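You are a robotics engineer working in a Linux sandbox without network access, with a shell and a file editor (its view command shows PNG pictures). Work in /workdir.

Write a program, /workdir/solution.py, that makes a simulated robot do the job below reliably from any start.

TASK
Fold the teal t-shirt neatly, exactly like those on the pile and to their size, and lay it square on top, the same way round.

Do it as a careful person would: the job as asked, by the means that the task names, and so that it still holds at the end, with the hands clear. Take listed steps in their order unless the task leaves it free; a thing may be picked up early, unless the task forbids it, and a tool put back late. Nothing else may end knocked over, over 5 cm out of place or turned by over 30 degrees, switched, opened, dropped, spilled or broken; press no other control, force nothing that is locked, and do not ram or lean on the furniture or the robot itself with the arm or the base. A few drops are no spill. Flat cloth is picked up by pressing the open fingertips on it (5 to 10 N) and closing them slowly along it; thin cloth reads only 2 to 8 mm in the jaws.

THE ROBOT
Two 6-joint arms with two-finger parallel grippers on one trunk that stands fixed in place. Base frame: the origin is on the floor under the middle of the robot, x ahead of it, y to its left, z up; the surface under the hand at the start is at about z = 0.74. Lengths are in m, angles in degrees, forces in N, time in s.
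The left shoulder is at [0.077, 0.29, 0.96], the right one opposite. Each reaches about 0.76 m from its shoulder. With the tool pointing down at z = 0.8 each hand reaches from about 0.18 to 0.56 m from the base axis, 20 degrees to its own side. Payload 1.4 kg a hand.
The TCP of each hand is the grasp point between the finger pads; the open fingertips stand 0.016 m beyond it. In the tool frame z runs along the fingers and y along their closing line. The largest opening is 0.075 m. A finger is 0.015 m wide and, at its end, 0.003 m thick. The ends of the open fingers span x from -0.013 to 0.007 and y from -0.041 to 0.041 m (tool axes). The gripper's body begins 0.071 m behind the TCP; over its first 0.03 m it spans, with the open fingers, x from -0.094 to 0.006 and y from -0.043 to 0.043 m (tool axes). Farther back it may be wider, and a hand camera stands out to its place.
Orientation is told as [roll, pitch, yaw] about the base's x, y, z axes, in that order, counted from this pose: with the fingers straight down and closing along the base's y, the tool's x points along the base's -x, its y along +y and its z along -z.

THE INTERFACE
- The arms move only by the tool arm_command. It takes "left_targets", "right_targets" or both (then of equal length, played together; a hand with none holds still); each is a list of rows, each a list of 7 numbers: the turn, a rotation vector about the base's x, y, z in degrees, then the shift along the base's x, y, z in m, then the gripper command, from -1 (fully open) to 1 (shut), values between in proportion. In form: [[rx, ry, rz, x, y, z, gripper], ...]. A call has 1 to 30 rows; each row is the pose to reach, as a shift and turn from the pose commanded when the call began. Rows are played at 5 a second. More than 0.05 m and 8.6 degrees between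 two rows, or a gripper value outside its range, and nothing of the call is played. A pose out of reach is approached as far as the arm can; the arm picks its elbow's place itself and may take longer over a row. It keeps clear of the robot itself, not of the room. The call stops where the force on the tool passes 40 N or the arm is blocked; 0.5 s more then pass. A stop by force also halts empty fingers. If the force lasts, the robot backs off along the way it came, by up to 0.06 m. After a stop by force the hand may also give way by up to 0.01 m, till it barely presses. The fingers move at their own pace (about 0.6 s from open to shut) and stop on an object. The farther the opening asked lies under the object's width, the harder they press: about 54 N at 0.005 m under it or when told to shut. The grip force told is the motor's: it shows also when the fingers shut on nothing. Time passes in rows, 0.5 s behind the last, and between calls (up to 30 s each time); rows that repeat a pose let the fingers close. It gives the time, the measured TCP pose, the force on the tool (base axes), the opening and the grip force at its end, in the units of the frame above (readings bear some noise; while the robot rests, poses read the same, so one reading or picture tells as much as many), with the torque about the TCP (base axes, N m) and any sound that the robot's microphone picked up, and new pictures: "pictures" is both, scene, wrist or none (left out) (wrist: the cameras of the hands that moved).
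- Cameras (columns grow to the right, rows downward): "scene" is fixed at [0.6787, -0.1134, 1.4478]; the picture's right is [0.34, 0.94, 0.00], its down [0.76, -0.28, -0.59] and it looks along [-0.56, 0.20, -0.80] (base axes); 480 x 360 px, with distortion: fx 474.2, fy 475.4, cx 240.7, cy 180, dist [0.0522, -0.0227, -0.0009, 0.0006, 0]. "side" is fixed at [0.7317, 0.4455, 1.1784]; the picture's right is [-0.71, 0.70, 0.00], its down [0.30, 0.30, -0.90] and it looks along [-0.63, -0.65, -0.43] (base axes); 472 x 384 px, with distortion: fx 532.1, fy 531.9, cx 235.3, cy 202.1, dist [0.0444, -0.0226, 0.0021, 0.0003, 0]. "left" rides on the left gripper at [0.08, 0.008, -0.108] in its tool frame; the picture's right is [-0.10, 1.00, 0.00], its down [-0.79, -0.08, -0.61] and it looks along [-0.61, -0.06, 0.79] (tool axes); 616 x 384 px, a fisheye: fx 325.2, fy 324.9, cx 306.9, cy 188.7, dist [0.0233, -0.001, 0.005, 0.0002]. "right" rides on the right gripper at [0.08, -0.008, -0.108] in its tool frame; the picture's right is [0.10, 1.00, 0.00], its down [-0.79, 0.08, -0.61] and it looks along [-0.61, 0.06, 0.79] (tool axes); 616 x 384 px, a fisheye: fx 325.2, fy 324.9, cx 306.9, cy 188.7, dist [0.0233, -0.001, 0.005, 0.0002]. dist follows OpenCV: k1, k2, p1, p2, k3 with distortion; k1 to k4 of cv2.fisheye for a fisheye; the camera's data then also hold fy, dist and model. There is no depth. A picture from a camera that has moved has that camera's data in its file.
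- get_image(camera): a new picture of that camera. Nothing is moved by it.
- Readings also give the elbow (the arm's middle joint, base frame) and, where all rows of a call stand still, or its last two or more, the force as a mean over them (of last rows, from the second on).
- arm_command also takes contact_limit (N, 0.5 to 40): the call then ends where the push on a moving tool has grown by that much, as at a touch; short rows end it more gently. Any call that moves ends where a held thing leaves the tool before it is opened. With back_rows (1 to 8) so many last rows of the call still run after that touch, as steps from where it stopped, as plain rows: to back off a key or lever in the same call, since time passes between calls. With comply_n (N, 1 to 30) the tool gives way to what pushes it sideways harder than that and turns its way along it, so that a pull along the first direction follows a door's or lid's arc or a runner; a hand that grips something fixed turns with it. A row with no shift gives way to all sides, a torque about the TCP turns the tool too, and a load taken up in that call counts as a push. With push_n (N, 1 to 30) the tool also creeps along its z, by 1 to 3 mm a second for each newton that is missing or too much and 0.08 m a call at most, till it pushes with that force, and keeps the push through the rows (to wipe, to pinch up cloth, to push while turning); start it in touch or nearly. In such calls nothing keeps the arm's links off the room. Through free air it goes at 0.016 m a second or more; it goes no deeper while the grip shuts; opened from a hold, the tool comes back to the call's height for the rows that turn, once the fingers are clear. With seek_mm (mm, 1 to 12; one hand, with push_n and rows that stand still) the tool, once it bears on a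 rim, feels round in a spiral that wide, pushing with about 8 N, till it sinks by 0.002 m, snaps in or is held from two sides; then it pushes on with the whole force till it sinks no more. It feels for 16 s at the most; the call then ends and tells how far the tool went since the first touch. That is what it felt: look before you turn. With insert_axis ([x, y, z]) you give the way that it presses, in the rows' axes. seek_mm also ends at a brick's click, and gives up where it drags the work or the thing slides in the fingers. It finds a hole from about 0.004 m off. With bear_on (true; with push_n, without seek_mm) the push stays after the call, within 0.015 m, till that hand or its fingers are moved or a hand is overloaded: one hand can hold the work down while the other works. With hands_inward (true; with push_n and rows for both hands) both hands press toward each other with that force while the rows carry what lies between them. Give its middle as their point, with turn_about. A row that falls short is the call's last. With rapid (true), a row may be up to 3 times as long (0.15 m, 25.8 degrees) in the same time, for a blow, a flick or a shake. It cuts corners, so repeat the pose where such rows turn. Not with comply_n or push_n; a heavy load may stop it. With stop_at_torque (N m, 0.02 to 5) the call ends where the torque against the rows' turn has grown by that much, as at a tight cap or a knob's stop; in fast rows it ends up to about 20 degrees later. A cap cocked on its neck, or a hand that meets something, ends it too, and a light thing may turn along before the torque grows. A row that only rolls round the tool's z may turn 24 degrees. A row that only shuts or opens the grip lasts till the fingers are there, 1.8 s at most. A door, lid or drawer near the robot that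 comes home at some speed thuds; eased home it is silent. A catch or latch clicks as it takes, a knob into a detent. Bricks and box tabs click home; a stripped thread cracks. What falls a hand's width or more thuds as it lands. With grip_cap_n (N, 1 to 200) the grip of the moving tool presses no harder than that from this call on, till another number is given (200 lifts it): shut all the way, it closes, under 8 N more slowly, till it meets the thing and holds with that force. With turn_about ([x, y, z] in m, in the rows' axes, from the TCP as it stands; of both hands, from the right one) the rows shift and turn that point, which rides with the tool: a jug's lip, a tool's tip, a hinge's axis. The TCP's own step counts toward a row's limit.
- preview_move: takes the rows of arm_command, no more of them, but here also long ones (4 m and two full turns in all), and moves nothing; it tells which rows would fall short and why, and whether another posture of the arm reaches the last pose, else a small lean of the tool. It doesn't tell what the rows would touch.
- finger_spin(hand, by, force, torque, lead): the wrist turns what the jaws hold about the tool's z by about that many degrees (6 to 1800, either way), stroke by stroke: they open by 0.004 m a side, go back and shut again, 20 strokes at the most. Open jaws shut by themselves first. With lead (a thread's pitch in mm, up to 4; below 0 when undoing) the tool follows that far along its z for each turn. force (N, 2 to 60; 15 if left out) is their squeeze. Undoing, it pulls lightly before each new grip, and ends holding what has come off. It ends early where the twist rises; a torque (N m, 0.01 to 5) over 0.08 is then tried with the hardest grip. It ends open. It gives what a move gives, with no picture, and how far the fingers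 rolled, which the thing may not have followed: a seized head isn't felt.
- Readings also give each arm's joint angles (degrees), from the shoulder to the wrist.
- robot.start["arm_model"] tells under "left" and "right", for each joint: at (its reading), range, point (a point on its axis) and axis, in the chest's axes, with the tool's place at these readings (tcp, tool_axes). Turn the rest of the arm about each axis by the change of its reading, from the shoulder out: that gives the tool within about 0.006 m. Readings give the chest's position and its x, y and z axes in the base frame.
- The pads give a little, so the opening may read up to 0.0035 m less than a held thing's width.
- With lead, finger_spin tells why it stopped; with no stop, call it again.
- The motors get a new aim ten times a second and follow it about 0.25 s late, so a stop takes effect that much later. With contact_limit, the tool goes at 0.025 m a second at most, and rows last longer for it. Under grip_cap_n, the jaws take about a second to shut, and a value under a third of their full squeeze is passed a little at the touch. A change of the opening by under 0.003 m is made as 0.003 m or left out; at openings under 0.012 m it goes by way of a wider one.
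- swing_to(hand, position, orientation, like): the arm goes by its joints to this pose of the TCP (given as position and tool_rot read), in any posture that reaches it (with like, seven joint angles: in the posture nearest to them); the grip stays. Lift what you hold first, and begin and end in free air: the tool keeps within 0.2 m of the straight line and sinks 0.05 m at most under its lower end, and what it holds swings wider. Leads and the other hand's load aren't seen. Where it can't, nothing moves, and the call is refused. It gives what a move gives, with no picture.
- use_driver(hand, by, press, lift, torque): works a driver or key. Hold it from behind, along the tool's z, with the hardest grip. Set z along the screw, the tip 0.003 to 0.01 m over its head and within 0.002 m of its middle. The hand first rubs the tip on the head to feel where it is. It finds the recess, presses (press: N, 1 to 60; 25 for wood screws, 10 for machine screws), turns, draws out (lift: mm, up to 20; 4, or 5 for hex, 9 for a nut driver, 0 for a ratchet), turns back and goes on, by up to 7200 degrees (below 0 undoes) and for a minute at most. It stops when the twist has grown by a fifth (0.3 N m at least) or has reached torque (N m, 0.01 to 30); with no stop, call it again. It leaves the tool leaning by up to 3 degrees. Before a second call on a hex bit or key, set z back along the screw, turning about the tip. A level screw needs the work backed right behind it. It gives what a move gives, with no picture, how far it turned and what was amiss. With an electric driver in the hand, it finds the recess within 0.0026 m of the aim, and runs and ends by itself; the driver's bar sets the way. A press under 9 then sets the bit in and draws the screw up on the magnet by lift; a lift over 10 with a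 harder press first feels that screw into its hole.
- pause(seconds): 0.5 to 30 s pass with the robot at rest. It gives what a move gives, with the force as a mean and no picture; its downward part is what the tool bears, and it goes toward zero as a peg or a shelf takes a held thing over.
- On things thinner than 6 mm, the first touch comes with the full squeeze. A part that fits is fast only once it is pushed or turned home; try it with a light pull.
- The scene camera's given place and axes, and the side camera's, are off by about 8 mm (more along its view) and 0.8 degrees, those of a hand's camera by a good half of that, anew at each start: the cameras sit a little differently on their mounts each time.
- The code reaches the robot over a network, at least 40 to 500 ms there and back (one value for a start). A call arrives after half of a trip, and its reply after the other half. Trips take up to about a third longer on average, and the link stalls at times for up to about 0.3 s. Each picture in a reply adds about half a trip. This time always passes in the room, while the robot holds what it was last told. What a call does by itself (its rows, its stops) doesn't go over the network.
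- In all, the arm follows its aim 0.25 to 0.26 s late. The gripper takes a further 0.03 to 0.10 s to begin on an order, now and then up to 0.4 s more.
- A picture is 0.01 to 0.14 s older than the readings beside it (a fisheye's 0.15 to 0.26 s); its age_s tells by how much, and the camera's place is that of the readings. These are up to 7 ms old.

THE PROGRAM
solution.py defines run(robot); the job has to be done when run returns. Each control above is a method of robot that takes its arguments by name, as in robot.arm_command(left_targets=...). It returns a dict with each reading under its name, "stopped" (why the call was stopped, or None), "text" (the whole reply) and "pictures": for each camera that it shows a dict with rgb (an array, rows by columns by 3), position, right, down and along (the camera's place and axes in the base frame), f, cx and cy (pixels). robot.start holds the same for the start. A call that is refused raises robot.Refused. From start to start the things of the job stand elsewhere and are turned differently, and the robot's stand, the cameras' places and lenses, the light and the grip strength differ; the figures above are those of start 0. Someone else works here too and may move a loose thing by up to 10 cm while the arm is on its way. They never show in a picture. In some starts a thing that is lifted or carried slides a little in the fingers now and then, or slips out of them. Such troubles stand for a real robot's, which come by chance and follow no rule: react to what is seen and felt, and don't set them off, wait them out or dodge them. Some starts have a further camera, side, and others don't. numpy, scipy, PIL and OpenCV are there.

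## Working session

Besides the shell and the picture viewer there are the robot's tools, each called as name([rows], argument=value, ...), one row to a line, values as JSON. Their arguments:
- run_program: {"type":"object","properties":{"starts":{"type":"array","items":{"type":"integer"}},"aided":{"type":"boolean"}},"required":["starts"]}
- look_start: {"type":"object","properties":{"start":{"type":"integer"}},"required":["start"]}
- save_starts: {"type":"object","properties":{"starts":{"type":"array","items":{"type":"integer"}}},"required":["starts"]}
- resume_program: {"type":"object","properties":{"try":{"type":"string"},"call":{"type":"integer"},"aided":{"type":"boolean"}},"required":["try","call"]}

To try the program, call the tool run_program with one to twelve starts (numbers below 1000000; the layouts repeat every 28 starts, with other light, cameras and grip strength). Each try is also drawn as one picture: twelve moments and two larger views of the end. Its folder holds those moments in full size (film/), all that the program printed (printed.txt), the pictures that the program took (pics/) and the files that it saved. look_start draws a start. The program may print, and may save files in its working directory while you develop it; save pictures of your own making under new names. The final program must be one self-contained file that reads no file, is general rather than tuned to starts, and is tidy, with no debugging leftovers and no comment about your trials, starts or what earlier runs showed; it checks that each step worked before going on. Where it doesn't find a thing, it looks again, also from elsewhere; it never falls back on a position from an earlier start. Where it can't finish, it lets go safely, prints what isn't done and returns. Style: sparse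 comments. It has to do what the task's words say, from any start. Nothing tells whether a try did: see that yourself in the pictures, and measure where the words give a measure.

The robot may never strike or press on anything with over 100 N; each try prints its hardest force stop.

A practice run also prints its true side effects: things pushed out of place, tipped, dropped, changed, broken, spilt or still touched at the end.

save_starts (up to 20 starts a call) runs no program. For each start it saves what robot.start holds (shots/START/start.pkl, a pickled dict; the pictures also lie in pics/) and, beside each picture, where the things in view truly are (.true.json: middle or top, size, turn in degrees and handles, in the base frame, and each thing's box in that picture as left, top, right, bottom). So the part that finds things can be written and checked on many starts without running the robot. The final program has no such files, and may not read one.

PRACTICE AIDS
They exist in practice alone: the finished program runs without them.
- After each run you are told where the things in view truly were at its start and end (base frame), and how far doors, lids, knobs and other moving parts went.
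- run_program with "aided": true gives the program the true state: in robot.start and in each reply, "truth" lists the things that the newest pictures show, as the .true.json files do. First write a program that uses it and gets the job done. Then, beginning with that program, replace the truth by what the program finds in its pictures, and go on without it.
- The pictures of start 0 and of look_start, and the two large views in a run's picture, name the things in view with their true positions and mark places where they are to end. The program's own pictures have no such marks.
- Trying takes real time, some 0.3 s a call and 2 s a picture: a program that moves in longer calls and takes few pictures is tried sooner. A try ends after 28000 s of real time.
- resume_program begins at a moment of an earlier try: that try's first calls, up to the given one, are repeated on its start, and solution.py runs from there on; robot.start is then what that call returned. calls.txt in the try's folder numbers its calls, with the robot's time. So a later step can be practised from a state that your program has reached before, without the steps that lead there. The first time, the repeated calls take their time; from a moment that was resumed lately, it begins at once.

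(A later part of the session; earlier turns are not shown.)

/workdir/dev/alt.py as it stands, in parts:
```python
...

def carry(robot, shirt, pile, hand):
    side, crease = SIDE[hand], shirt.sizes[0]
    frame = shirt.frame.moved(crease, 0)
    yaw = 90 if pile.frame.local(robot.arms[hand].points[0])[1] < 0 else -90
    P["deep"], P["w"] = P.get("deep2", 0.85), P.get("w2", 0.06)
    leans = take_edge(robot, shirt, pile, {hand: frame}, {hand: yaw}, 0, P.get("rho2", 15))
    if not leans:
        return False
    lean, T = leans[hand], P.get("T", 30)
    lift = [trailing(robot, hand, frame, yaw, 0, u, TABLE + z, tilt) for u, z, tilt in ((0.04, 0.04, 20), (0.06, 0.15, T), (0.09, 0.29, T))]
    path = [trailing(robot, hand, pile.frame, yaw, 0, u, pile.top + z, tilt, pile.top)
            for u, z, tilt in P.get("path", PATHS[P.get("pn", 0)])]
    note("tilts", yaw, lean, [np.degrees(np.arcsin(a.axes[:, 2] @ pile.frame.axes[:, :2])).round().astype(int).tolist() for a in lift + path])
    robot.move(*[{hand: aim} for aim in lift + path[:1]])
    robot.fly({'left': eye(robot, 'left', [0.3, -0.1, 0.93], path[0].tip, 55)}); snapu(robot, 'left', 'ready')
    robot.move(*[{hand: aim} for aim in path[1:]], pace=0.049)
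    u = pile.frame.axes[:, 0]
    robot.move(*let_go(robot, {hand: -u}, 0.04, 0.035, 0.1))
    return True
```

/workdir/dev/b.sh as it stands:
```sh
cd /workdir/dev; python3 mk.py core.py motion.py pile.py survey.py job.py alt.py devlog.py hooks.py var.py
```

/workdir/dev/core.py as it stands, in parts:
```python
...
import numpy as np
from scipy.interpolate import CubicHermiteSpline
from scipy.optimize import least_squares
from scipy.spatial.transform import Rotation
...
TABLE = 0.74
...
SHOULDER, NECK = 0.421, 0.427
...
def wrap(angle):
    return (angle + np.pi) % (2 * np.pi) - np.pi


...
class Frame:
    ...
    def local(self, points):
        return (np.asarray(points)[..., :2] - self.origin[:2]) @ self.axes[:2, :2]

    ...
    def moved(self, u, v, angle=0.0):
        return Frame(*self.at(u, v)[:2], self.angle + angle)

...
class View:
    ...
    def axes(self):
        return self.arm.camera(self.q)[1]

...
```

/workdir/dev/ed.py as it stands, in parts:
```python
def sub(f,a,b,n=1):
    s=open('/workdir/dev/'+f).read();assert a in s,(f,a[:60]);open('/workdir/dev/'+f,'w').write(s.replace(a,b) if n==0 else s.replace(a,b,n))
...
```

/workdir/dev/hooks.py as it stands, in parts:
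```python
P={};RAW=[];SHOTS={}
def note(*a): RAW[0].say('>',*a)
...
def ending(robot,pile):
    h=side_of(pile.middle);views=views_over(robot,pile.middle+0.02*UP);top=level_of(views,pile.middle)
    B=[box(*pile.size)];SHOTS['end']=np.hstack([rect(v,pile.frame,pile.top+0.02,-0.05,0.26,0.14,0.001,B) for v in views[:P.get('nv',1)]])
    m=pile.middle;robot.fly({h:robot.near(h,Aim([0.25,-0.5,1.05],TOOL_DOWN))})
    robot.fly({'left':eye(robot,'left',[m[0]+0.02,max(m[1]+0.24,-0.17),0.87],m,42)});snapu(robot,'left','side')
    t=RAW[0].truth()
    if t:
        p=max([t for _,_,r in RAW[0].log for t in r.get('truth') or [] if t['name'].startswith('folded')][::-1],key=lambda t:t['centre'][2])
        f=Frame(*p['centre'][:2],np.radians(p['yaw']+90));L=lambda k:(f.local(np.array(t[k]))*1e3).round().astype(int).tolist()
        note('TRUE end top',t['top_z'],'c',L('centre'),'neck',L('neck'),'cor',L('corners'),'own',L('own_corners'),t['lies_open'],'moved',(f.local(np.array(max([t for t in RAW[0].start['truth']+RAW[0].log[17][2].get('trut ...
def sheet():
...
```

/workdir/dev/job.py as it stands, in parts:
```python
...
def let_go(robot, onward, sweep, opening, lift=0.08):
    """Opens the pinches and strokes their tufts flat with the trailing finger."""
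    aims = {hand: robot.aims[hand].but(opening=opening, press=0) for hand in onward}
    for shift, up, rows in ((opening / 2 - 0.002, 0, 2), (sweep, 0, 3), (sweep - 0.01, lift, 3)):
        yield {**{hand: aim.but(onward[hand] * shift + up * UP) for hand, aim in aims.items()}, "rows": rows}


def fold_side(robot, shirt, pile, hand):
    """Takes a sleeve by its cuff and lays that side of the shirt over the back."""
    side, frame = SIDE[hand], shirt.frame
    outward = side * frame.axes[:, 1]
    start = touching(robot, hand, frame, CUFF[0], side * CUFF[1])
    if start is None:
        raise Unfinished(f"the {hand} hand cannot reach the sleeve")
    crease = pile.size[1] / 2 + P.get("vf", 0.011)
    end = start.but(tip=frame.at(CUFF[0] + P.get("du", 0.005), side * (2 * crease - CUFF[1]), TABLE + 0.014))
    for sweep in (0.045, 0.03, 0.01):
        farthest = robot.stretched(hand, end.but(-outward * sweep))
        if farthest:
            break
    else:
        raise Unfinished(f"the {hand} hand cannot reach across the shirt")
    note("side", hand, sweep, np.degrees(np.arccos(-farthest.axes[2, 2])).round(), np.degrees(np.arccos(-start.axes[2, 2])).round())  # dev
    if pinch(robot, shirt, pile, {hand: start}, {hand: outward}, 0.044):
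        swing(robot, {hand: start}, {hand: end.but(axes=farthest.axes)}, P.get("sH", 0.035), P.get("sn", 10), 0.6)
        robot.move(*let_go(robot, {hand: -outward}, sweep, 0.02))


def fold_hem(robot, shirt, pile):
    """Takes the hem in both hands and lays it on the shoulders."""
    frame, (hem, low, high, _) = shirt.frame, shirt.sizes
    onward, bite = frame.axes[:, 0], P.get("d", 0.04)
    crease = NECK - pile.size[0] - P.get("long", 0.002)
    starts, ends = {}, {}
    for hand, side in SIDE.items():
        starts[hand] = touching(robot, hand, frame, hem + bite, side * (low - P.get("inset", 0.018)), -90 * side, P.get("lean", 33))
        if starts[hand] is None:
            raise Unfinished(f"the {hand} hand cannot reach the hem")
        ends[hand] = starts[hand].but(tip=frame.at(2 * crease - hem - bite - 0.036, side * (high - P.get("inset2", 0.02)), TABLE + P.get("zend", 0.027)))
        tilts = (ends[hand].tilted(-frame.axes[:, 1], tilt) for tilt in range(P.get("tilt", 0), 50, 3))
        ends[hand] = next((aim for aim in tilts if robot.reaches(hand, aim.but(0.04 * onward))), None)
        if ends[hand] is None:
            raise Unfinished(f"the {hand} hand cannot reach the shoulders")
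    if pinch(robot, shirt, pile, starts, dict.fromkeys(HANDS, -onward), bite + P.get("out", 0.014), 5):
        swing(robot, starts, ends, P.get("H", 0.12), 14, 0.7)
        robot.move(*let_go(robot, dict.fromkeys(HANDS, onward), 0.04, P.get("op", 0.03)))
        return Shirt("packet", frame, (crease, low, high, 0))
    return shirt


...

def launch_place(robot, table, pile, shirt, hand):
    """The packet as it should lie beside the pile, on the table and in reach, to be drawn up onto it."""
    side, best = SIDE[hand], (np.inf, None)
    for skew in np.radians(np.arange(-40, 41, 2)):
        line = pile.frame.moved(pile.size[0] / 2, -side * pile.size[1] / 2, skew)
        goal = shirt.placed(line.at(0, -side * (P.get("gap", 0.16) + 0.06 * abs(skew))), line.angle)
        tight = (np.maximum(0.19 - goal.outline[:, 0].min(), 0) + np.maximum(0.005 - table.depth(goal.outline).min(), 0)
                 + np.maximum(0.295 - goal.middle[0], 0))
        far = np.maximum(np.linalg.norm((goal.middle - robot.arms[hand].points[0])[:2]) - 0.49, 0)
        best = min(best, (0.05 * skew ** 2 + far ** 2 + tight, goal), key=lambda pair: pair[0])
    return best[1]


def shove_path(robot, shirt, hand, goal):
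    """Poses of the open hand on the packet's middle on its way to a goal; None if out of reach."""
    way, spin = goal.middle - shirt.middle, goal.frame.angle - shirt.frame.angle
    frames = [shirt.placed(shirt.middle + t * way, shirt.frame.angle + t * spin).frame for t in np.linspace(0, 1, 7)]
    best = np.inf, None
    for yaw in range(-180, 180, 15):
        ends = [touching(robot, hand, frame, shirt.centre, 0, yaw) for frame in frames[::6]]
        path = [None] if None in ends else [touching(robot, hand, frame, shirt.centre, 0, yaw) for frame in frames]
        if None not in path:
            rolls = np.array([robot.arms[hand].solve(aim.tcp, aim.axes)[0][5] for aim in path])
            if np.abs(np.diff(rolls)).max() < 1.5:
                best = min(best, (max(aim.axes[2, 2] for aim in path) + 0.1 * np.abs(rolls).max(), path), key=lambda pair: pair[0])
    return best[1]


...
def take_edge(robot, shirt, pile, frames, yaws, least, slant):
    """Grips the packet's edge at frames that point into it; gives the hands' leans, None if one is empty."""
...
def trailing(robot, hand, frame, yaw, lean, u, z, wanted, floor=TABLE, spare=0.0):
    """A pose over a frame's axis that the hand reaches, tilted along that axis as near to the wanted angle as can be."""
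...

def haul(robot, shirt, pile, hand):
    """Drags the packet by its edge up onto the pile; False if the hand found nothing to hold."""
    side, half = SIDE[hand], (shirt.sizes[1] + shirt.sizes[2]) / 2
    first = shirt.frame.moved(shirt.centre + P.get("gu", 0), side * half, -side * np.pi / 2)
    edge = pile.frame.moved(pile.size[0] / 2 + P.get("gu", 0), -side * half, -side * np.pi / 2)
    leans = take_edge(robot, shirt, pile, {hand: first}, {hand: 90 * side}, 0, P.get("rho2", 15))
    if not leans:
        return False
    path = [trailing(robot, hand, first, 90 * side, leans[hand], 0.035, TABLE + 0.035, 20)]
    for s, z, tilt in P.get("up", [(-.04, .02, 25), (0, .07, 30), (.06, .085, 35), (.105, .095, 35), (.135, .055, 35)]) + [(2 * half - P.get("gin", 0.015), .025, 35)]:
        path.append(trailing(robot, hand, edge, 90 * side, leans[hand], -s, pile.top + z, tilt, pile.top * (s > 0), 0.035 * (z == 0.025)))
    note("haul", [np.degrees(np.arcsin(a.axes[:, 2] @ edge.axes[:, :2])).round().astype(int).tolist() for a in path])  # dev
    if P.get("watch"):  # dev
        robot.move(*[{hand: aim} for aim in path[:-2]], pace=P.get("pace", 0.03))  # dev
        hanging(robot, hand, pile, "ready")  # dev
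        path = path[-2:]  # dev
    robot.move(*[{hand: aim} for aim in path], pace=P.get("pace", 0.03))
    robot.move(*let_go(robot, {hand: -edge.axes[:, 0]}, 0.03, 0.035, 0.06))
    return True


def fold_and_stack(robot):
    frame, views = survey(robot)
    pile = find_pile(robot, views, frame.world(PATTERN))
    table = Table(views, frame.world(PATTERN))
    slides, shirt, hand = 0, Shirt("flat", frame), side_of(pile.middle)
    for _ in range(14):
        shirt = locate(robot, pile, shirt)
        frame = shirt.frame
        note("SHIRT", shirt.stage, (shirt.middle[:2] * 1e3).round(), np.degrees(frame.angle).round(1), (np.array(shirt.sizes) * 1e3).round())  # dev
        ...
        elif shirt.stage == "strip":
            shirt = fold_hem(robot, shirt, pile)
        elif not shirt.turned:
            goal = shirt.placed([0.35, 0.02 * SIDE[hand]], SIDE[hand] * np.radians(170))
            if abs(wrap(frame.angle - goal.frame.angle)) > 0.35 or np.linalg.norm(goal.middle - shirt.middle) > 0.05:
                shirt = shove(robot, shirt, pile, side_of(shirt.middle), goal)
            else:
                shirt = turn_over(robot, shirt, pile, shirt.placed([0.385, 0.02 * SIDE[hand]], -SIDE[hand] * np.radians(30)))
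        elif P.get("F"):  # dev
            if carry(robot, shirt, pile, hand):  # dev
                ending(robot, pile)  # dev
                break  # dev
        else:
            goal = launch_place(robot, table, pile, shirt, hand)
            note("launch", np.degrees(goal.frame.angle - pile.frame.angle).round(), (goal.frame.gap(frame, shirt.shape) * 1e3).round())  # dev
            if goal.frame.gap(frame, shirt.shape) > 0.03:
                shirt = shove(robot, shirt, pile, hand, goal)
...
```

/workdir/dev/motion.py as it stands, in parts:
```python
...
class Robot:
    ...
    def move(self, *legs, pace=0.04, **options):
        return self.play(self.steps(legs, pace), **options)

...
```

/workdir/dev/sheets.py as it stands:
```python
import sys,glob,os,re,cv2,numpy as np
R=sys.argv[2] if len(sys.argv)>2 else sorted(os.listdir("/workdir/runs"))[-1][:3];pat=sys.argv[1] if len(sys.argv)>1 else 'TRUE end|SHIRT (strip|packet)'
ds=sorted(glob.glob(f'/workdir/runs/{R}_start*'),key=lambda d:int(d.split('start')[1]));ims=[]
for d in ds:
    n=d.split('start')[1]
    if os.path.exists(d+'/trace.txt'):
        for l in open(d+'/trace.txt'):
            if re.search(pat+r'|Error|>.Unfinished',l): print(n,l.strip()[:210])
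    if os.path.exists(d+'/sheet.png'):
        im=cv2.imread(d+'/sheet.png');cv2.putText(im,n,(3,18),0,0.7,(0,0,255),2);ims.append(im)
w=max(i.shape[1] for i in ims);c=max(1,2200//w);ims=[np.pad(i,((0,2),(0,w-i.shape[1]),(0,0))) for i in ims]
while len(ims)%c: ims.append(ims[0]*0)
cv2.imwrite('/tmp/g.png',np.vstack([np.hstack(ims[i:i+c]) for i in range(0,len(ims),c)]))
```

View /tmp/g.png

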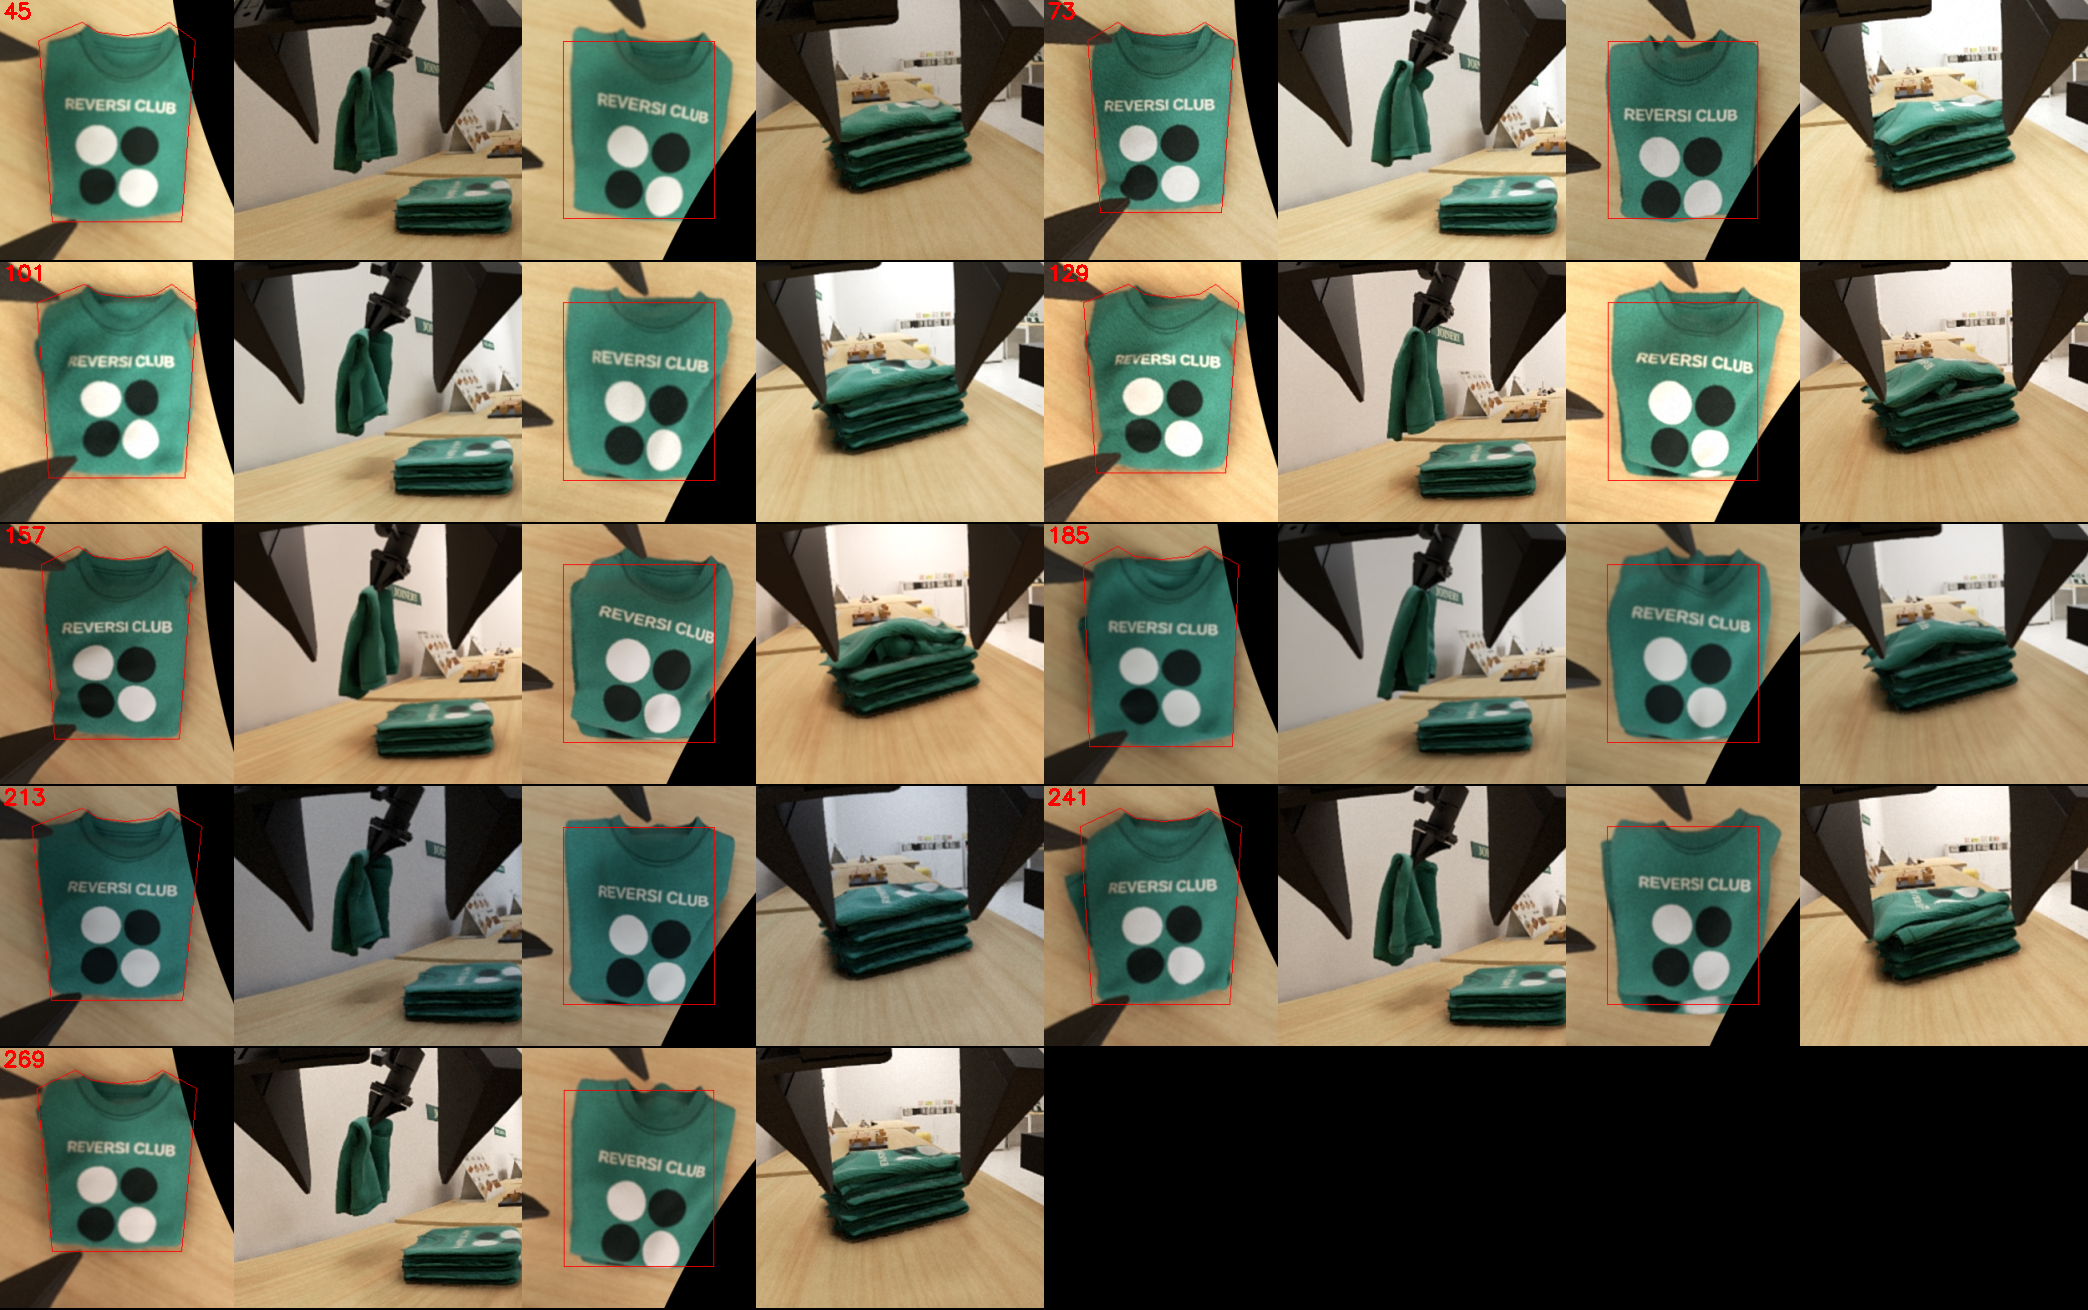

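```bash
cd /workdir/dev; cat sizes.py; grep -E '^> (TRUE up|SHIRT packet|pile)' /workdir/runs/030_start{45,73,101,213}/trace.txt | cut -d/ -f4- | cut -c1-200; sed -n '/SHIRT packet/,$p' /workdir/runs/030_start45/trace.txt | tail -42 | cut -c1-220
```

```text
import sys,glob,pickle,numpy as np,cv2
for d in sorted(glob.glob(f'/workdir/runs/{sys.argv[1]}_start*'),key=lambda d:int(d.split('start')[1])):
    L=pickle.load(open(d+'/log.pkl','rb'));out=[];last=None
    for n,(_,kw,r) in enumerate(L):
        for t in r.get('truth') or []:
            if t['name']=='teal t-shirt' and t['lies_open']<0.4 and t['top_z']<0.87:
                c=np.array(t['corners'])[:,:2];s=sorted(cv2.minAreaRect(np.float32(c*1e3))[1])
                k='%d:%.2f z%d %dx%d'%(n,t['lies_open'],(t['top_z']-0.74)*1e3,*s)
                if last is None or np.abs(c-last).max()>0.004: out.append(k)
                last=c
    print(d.split('start')[1],' | '.join(out))
print(t.keys() if 0 else [ (k,v) for k,v in [t for t in L[0][2]['truth'] if t['name']=='teal t-shirt'][0].items()])
030_start45/trace.txt:> pile 0.8429096778487752 0.794 [0.2106 0.1816]
030_start45/trace.txt:> SHIRT packet [554.  -1.] -4.2 [216.  77.  96.   2.]
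030_start45/trace.txt:> SHIRT packet [388. -18.] -88.0 [215.  81.  96.   7.]
030_start45/trace.txt:> SHIRT packet [349. -20.] -159.1 [214.  81.  96.  -2.]
030_start45/trace.txt:> TRUE up 0.778 [[371, 50], [363, -45], [374, 20], [364, -40], [439, -13]]
030_start45/trace.txt:> SHIRT packet [384. -23.] 30.1 [206.  77.  93. -11.]
030_start73/trace.txt:> pile 0.8368282622803515 0.792 [0.2108 0.1789]
030_start73/trace.txt:> SHIRT packet [559.   5.] -3.7 [219.  72.  85.  -1.]
030_start73/trace.txt:> SHIRT packet [363. -19.] -156.0 [217.  75.  86.  -6.]
030_start73/trace.txt:> TRUE up 0.779 [[387, 33], [370, -30], [377, -10], [372, -71], [439, -7]]
030_start73/trace.txt:> SHIRT packet [371. -19.] 36.4 [216.  73.  88.  -1.]
030_start101/trace.txt:> pile 0.8521802615814696 0.792 [0.2114 0.1805]
030_start101/trace.txt:> SHIRT packet [551.   0.] -0.9 [213.  83.  93.  -3.]
030_start101/trace.txt:> SHIRT packet [364. -17.] -158.6 [211.  84.  95.  -9.]
030_start101/trace.txt:> TRUE up 0.787 [[379, 63], [371, -63], [392, 11], [381, -31], [440, -17]]
030_start101/trace.txt:> SHIRT packet [371. -24.] 36.3 [213.  82.  96. -13.]
030_start213/trace.txt:> pile 0.8501157262962593 0.794 [0.2102 0.1802]
030_start213/trace.txt:> SHIRT packet [552.  -5.] -2.5 [216.  85.  93.  -1.]
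030_start213/trace.txt:> SHIRT packet [358. -20.] 167.7 [214.  83.  94.  -3.]
030_start213/trace.txt:> SHIRT packet [355. -23.] 183.9 [212.  83.  93.  -5.]
030_start213/trace.txt:> TRUE up 0.778 [[399, 48], [383, -72], [396, 2], [379, -24], [438, -14]]
030_start213/trace.txt:> SHIRT packet [380. -26.] 32.7 [215.  79. 102. -11.]
> SHIRT packet [349. -20.] -159.1 [214.  81.  96.  -2.]
> pick left 10 33
> pick right 10 33
#72 arm_command t=215.2 wall 4  | r n21 [0.463, -0.04, 0.84] F[-4, -1, 0] w59.7 g0
#73 arm_command t=218.0 wall 2  | l n10 [0.43, 0.067, 0.842] F[-3, 2, 0] w59.6 g0 | r n10 [0.463, -0.04, 0.84] F[-2, 0, 0] w59.7 g0
#74 arm_command t=219.2 wall 2  | l n2 [0.43, 0.066, 0.842] F[0, 0, 1] w59.6 g0 | r n2 [0.463, -0.04, 0.84] F[-4, 0, 1] w59.7 g0
> still 1 1
#75 arm_command t=223.4 wall 33  | l n15 [0.406, 0.05, 0.767] F[2, 1, 5] w6.8 g44 | r n15 [0.439, -0.047, 0.764] F[4, 2, 4] w6.3 g48
#76 arm_command t=228.5 wall 50  | l n21 [0.293, -0.022, 0.785] F[1, 1, 2] w6.6 g44 | r n21 [0.35, -0.11, 0.775] F[2, 2, -1] w6.0 g46
#77 arm_command t=230.9 wall 17  | l n8 [0.265, -0.031, 0.854] F[-1, -1, -1] w35.0 g0 | r n8 [0.325, -0.123, 0.852] F[3, 0, -2] w34.8 g0
#78 arm_command t=233.8 wall 2  | l n10 [0.33, 0.301, 0.982] F[-2, -1, -2] w75.0 g0
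#79 arm_command t=236.5 wall 1  | r n9 [0.399, -0.03, 0.981] F[-2, -1, -1] w74.8 g0
#80 arm_command t=237.8 wall 1  | r n2 [0.399, -0.03, 0.981] F[-1, -2, 0] w74.8 g0
#81 arm_command t=243.7 wall 4  | r n24 [0.375, -0.004, 0.978] F[3, 2, 2] w74.8 g0
#82 arm_command t=244.9 wall 2  | r n2 [0.375, -0.004, 0.978] F[0, 0, 1] w74.8 g0
> stages [('packet', 0)]
> ink 0.22
> TRUE up 0.778 [[371, 50], [363, -45], [374, 20], [364, -40], [439, -13]]
> ink 0.22
> SHIRT packet [384. -23.] 30.1 [206.  77.  93. -11.]
> pick right 15 0
#83 arm_command t=248.1 wall 2  | r n9 [0.3, -0.069, 0.838] F[3, 2, 0] w59.8 g0
#84 arm_command t=249.4 wall 2  | r n2 [0.3, -0.07, 0.838] F[2, 2, -2] w59.8 g0
> still 66 66
#85 arm_command t=253.4 wall 24  | r n15 [0.326, -0.055, 0.76] F[-3, -2, 6] w8.3 g10
> tilts -90 0 [[19, 5], [29, 8], [29, 8], [35, 0], [30, 0], [30, 0], [30, 0], [30, 0], [30, 0]]
#86 arm_command t=258.2 wall 35  | r n20 [0.56, -0.404, 1.052] F[-7, 4, -5] w7.5 g6
#87 arm_command t=261.3 wall 14  | l n11 [0.299, -0.098, 0.955] F[0, 1, 2] w75.0 g0
#88 get_image t=None wall 3 
      ! taken
#89 arm_command t=264.4 wall 20  | r n9 [0.321, -0.473, 0.832] F[4, -3, -1] w4.8 g56
#90 arm_command t=266.9 wall 12  | r n8 [0.285, -0.478, 0.927] F[0, -1, -2] w34.7 g0
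#91 arm_command t=269.9 wall 1  | l n11 [0.328, 0.303, 0.99] F[-2, -1, -2] w75.0 g0
#92 arm_command t=274.8 wall 2  | r n20 [0.392, -0.46, 1.024] F[-4, 2, -2] w74.6 g0
#93 arm_command t=276.1 wall 2  | r n2 [0.392, -0.46, 1.025] F[-2, 1, -2] w74.6 g0
#94 arm_command t=281.9 wall 3  | r n24 [0.407, -0.43, 1.026] F[2, 1, 1] w74.6 g0
#95 arm_command t=283.2 wall 1  | r n2 [0.407, -0.43, 1.026] F[1, 0, 0] w74.6 g0
#96 arm_command t=287.5 wall 2  | r n16 [0.252, -0.498, 1.07] F[2, -1, 2] w74.6 g0
#97 arm_command t=291.2 wall 2  | l n14 [0.426, -0.164, 0.893] F[2, -1, 1] w75.0 g0
#98 get_image t=None wall 1 
      ! taken
> TRUE end top 0.845 c [-8, -8] neck [106, -25] cor [[-113, -80], [93, -112], [109, 75], [-97, 76]] own [[70, 23], [41, -12], [51, 16], [49, -50]] 0.27 moved [-0. -0.]
```

```bash
cd /workdir/dev; python3 sheets.py '^> (TRUE up|SHIRT packet)' | awk '{k[$1]=k[$1] "\n" $0} END{for(i in k) print k[i]}' | cut -c1-120
```

```text
45 > SHIRT packet [554.  -1.] -4.2 [216.  77.  96.   2.]
45 > SHIRT packet [388. -18.] -88.0 [215.  81.  96.   7.]
45 > SHIRT packet [349. -20.] -159.1 [214.  81.  96.  -2.]
45 > TRUE up 0.778 [[371, 50], [363, -45], [374, 20], [364, -40], [439, -13]]
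45 > SHIRT packet [384. -23.] 30.1 [206.  77.  93. -11.]

73 > SHIRT packet [559.   5.] -3.7 [219.  72.  85.  -1.]
73 > SHIRT packet [363. -19.] -156.0 [217.  75.  86.  -6.]
73 > TRUE up 0.779 [[387, 33], [370, -30], [377, -10], [372, -71], [439, -7]]
73 > SHIRT packet [371. -19.] 36.4 [216.  73.  88.  -1.]

101 > SHIRT packet [551.   0.] -0.9 [213.  83.  93.  -3.]
101 > SHIRT packet [364. -17.] -158.6 [211.  84.  95.  -9.]
101 > TRUE up 0.787 [[379, 63], [371, -63], [392, 11], [381, -31], [440, -17]]
101 > SHIRT packet [371. -24.] 36.3 [213.  82.  96. -13.]

129 > SHIRT packet [558.   3.] -1.9 [214.  77.  90.  -1.]
129 > SHIRT packet [362. -20.] -151.7 [212.  80.  92.  -9.]
129 > TRUE up 0.788 [[402, 48], [378, -56], [402, 0], [391, -51], [436, -22]]
129 > SHIRT packet [377. -19.] 36.6 [219.  78.  92. -14.]

157 > SHIRT packet [552.   1.] -3.4 [215.  75.  91.  -0.]
157 > SHIRT packet [364. -22.] -154.4 [215.  78.  92.  -6.]
157 > TRUE up 0.78 [[379, 44], [369, -51], [379, 6], [370, -51], [438, -12]]
157 > SHIRT packet [375. -16.] 39.4 [213.  74.  90.  -6.]

185 > SHIRT packet [555.  -2.] -2.2 [211.  82.  93.  -7.]
185 > SHIRT packet [389. -12.] -79.2 [211.  85.  92.   3.]
185 > SHIRT packet [348. -20.] -158.4 [212.  84.  93.  -5.]
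185 > TRUE up 0.781 [[367, 84], [355, -46], [371, 9], [362, -27], [440, -10]]
185 > SHIRT packet [382. -25.] 30.8 [205.  86.  92.  -0.]

213 > SHIRT packet [552.  -5.] -2.5 [216.  85.  93.  -1.]
213 > SHIRT packet [358. -20.] 167.7 [214.  83.  94.  -3.]
213 > SHIRT packet [355. -23.] 183.9 [212.  83.  93.  -5.]
213 > TRUE up 0.778 [[399, 48], [383, -72], [396, 2], [379, -24], [438, -14]]
213 > SHIRT packet [380. -26.] 32.7 [215.  79. 102. -11.]

241 > SHIRT packet [553.   0.] -1.8 [215.  83.  91.  -1.]
241 > SHIRT packet [357. -20.] -153.9 [215.  84.  93.  -1.]
241 > TRUE up 0.781 [[371, 82], [372, -58], [385, 9], [373, -24], [442, -9]]
241 > SHIRT packet [378. -26.] 27.7 [210.  82.  97.  -3.]

269 > SHIRT packet [562.  -3.] -1.9 [225.  83.  92.  -4.]
269 > SHIRT packet [386. -16.] -81.0 [225.  84.  92.   2.]
269 > SHIRT packet [346. -24.] -158.0 [223.  81.  93.  -4.]
269 > TRUE up 0.784 [[418, 63], [402, -55], [398, 6], [385, -31], [440, -10]]
269 > SHIRT packet [377. -29.] 29.0 [228.  77.  96.  -2.]
```

View /workdir/runs/030_start101/film.png

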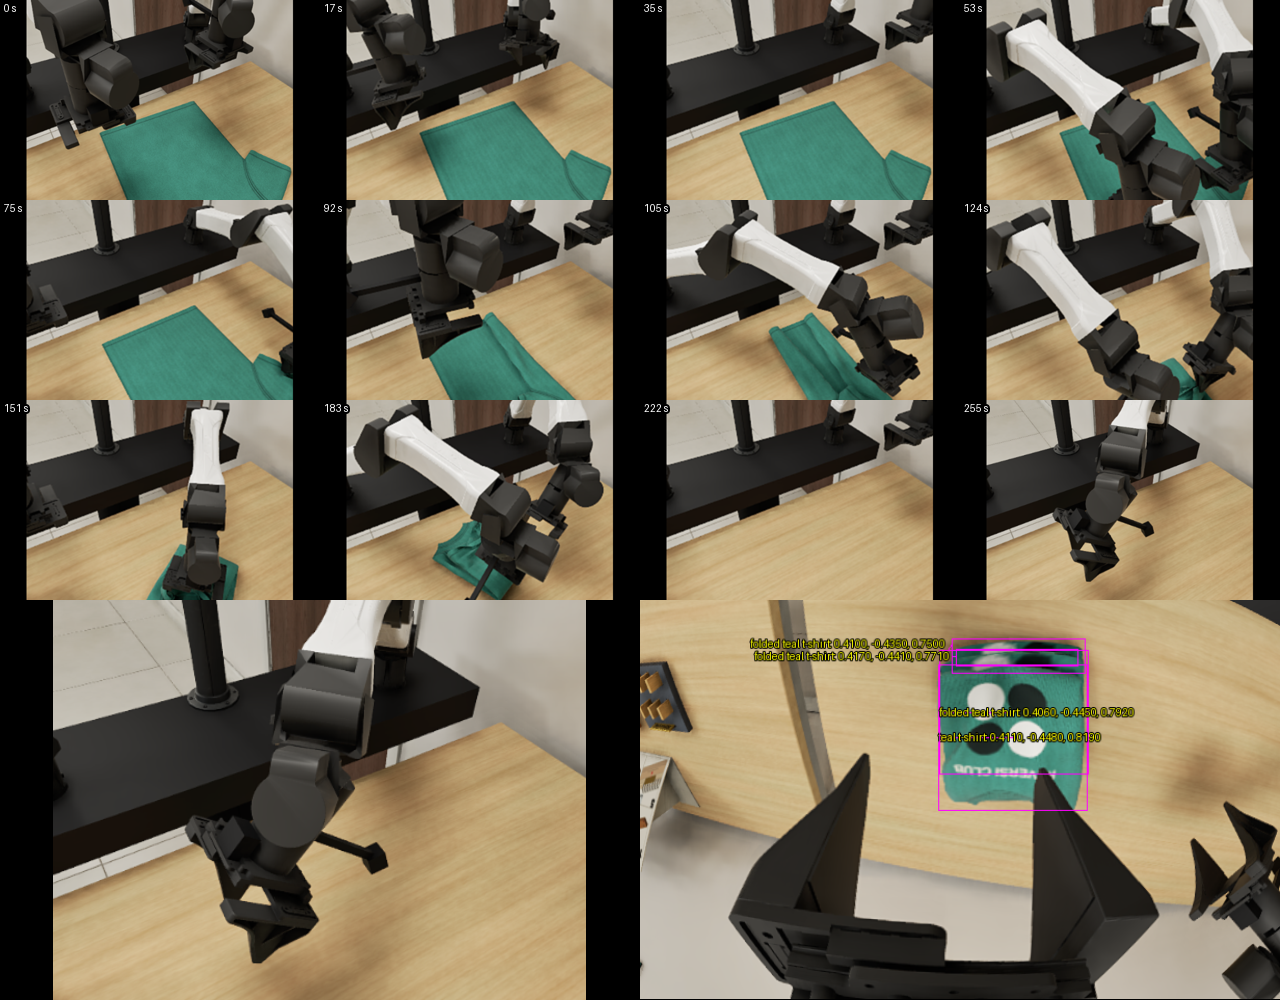

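```bash
cd /workdir/dev; cp job.py old/job_030.py; cp alt.py old/alt_030.py; cat ed.py; python3 - <<'E'
from ed import *
s=open('job.py').read()
a=s.index('def launch_place');b=s.index('def shove_path')
s=s[:a]+s[b:]
a=s.index('def haul');b=s.index('def fold_and_stack')
s=s[:a]+'''def carry(robot, shirt, pile, hand):
    """Lifts the packet by its folded edge and drapes it onto the pile, collar first; False if the hand found nothing."""
    crease, collar = shirt.sizes[0], shirt.sizes[3]
    frame = shirt.frame.moved(crease, 0, (collar - P.get("cb", 0.005)) / (NECK - crease))
    yaw = 90 if pile.frame.local(robot.arms[hand].points[0])[1] < 0 else -90
    lift = [trailing(robot, hand, frame, yaw, 0, u, TABLE + z, tilt) for u, z, tilt in ((.04, .04, 20), (.06, .15, 30), (.09, .29, 30))]
    path = [trailing(robot, hand, pile.frame, yaw, 0, u, pile.top + z, 30, pile.top, 0.04 * (u < 0.05))
            for u, z in P.get("path", ((.28, .24), (.265, .19), (.205, .11), (.13, .06), (.07, .035), (.025, .02)))]
    note("tilts", yaw, [np.degrees(np.arcsin(a.axes[:, 2] @ pile.frame.axes[:, :2])).round().astype(int).tolist() for a in path])  # dev
    if not take_edge(robot, shirt, pile, {hand: frame}, {hand: yaw}, 0, 15):
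        return False
    robot.move(*[{hand: aim} for aim in lift + path[:1]], {"rows": 8})
    robot.move(*[{hand: aim} for aim in path[1:]], pace=0.049)
    robot.move(*let_go(robot, {hand: -pile.frame.axes[:, 0]}, 0.04, 0.035, 0.1))
    return True


'''+s[b:]
a=s.index('        elif P.get("F")')
s=s[:a]+'''        elif carry(robot, shirt, pile, hand):
            ending(robot, pile)  # dev
            break
'''
s=s.replace('P.get("du", 0.005)','P.get("du", 0.015)').replace('P.get("long", 0.002)','P.get("long", 0.012)')
open('job.py','w').write(s)
sub('core.py','from scipy.interpolate import CubicHermiteSpline\n','')
sub('hooks.py',"        note('TRUE end top'","        note('PILE err',(f.local(pile.middle)*1e3).round(),np.degrees(wrap(pile.frame.angle-f.angle)).round(1),(pile.size*1e3).round(),round(pile.top,3))\n        note('TRUE end top'")
E
sed -i 's/ alt.py//' b.sh
cat > var.py <<'E'
A={'du':0.015,'vf':0.011};B={'du':0.008,'vf':0.011};C={'du':0.012,'vf':0.006}
VARIANTS={None:{'nv':1,'show':('strip','packet','up','end','side')}, 0:A,1:B,2:C,3:A,4:B,5:C,6:A,7:B,8:C,9:A,10:B,11:C}
E
./b.sh
```

```text
def sub(f,a,b,n=1):
    s=open('/workdir/dev/'+f).read();assert a in s,(f,a[:60]);open('/workdir/dev/'+f,'w').write(s.replace(a,b) if n==0 else s.replace(a,b,n))
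def between(f,a,b,new):
    s=open('/workdir/dev/'+f).read();i=s.index(a);j=s.index(b,i+1) if b else len(s);open('/workdir/dev/'+f,'w').write(s[:i]+new+s[j:])
40 keys
```

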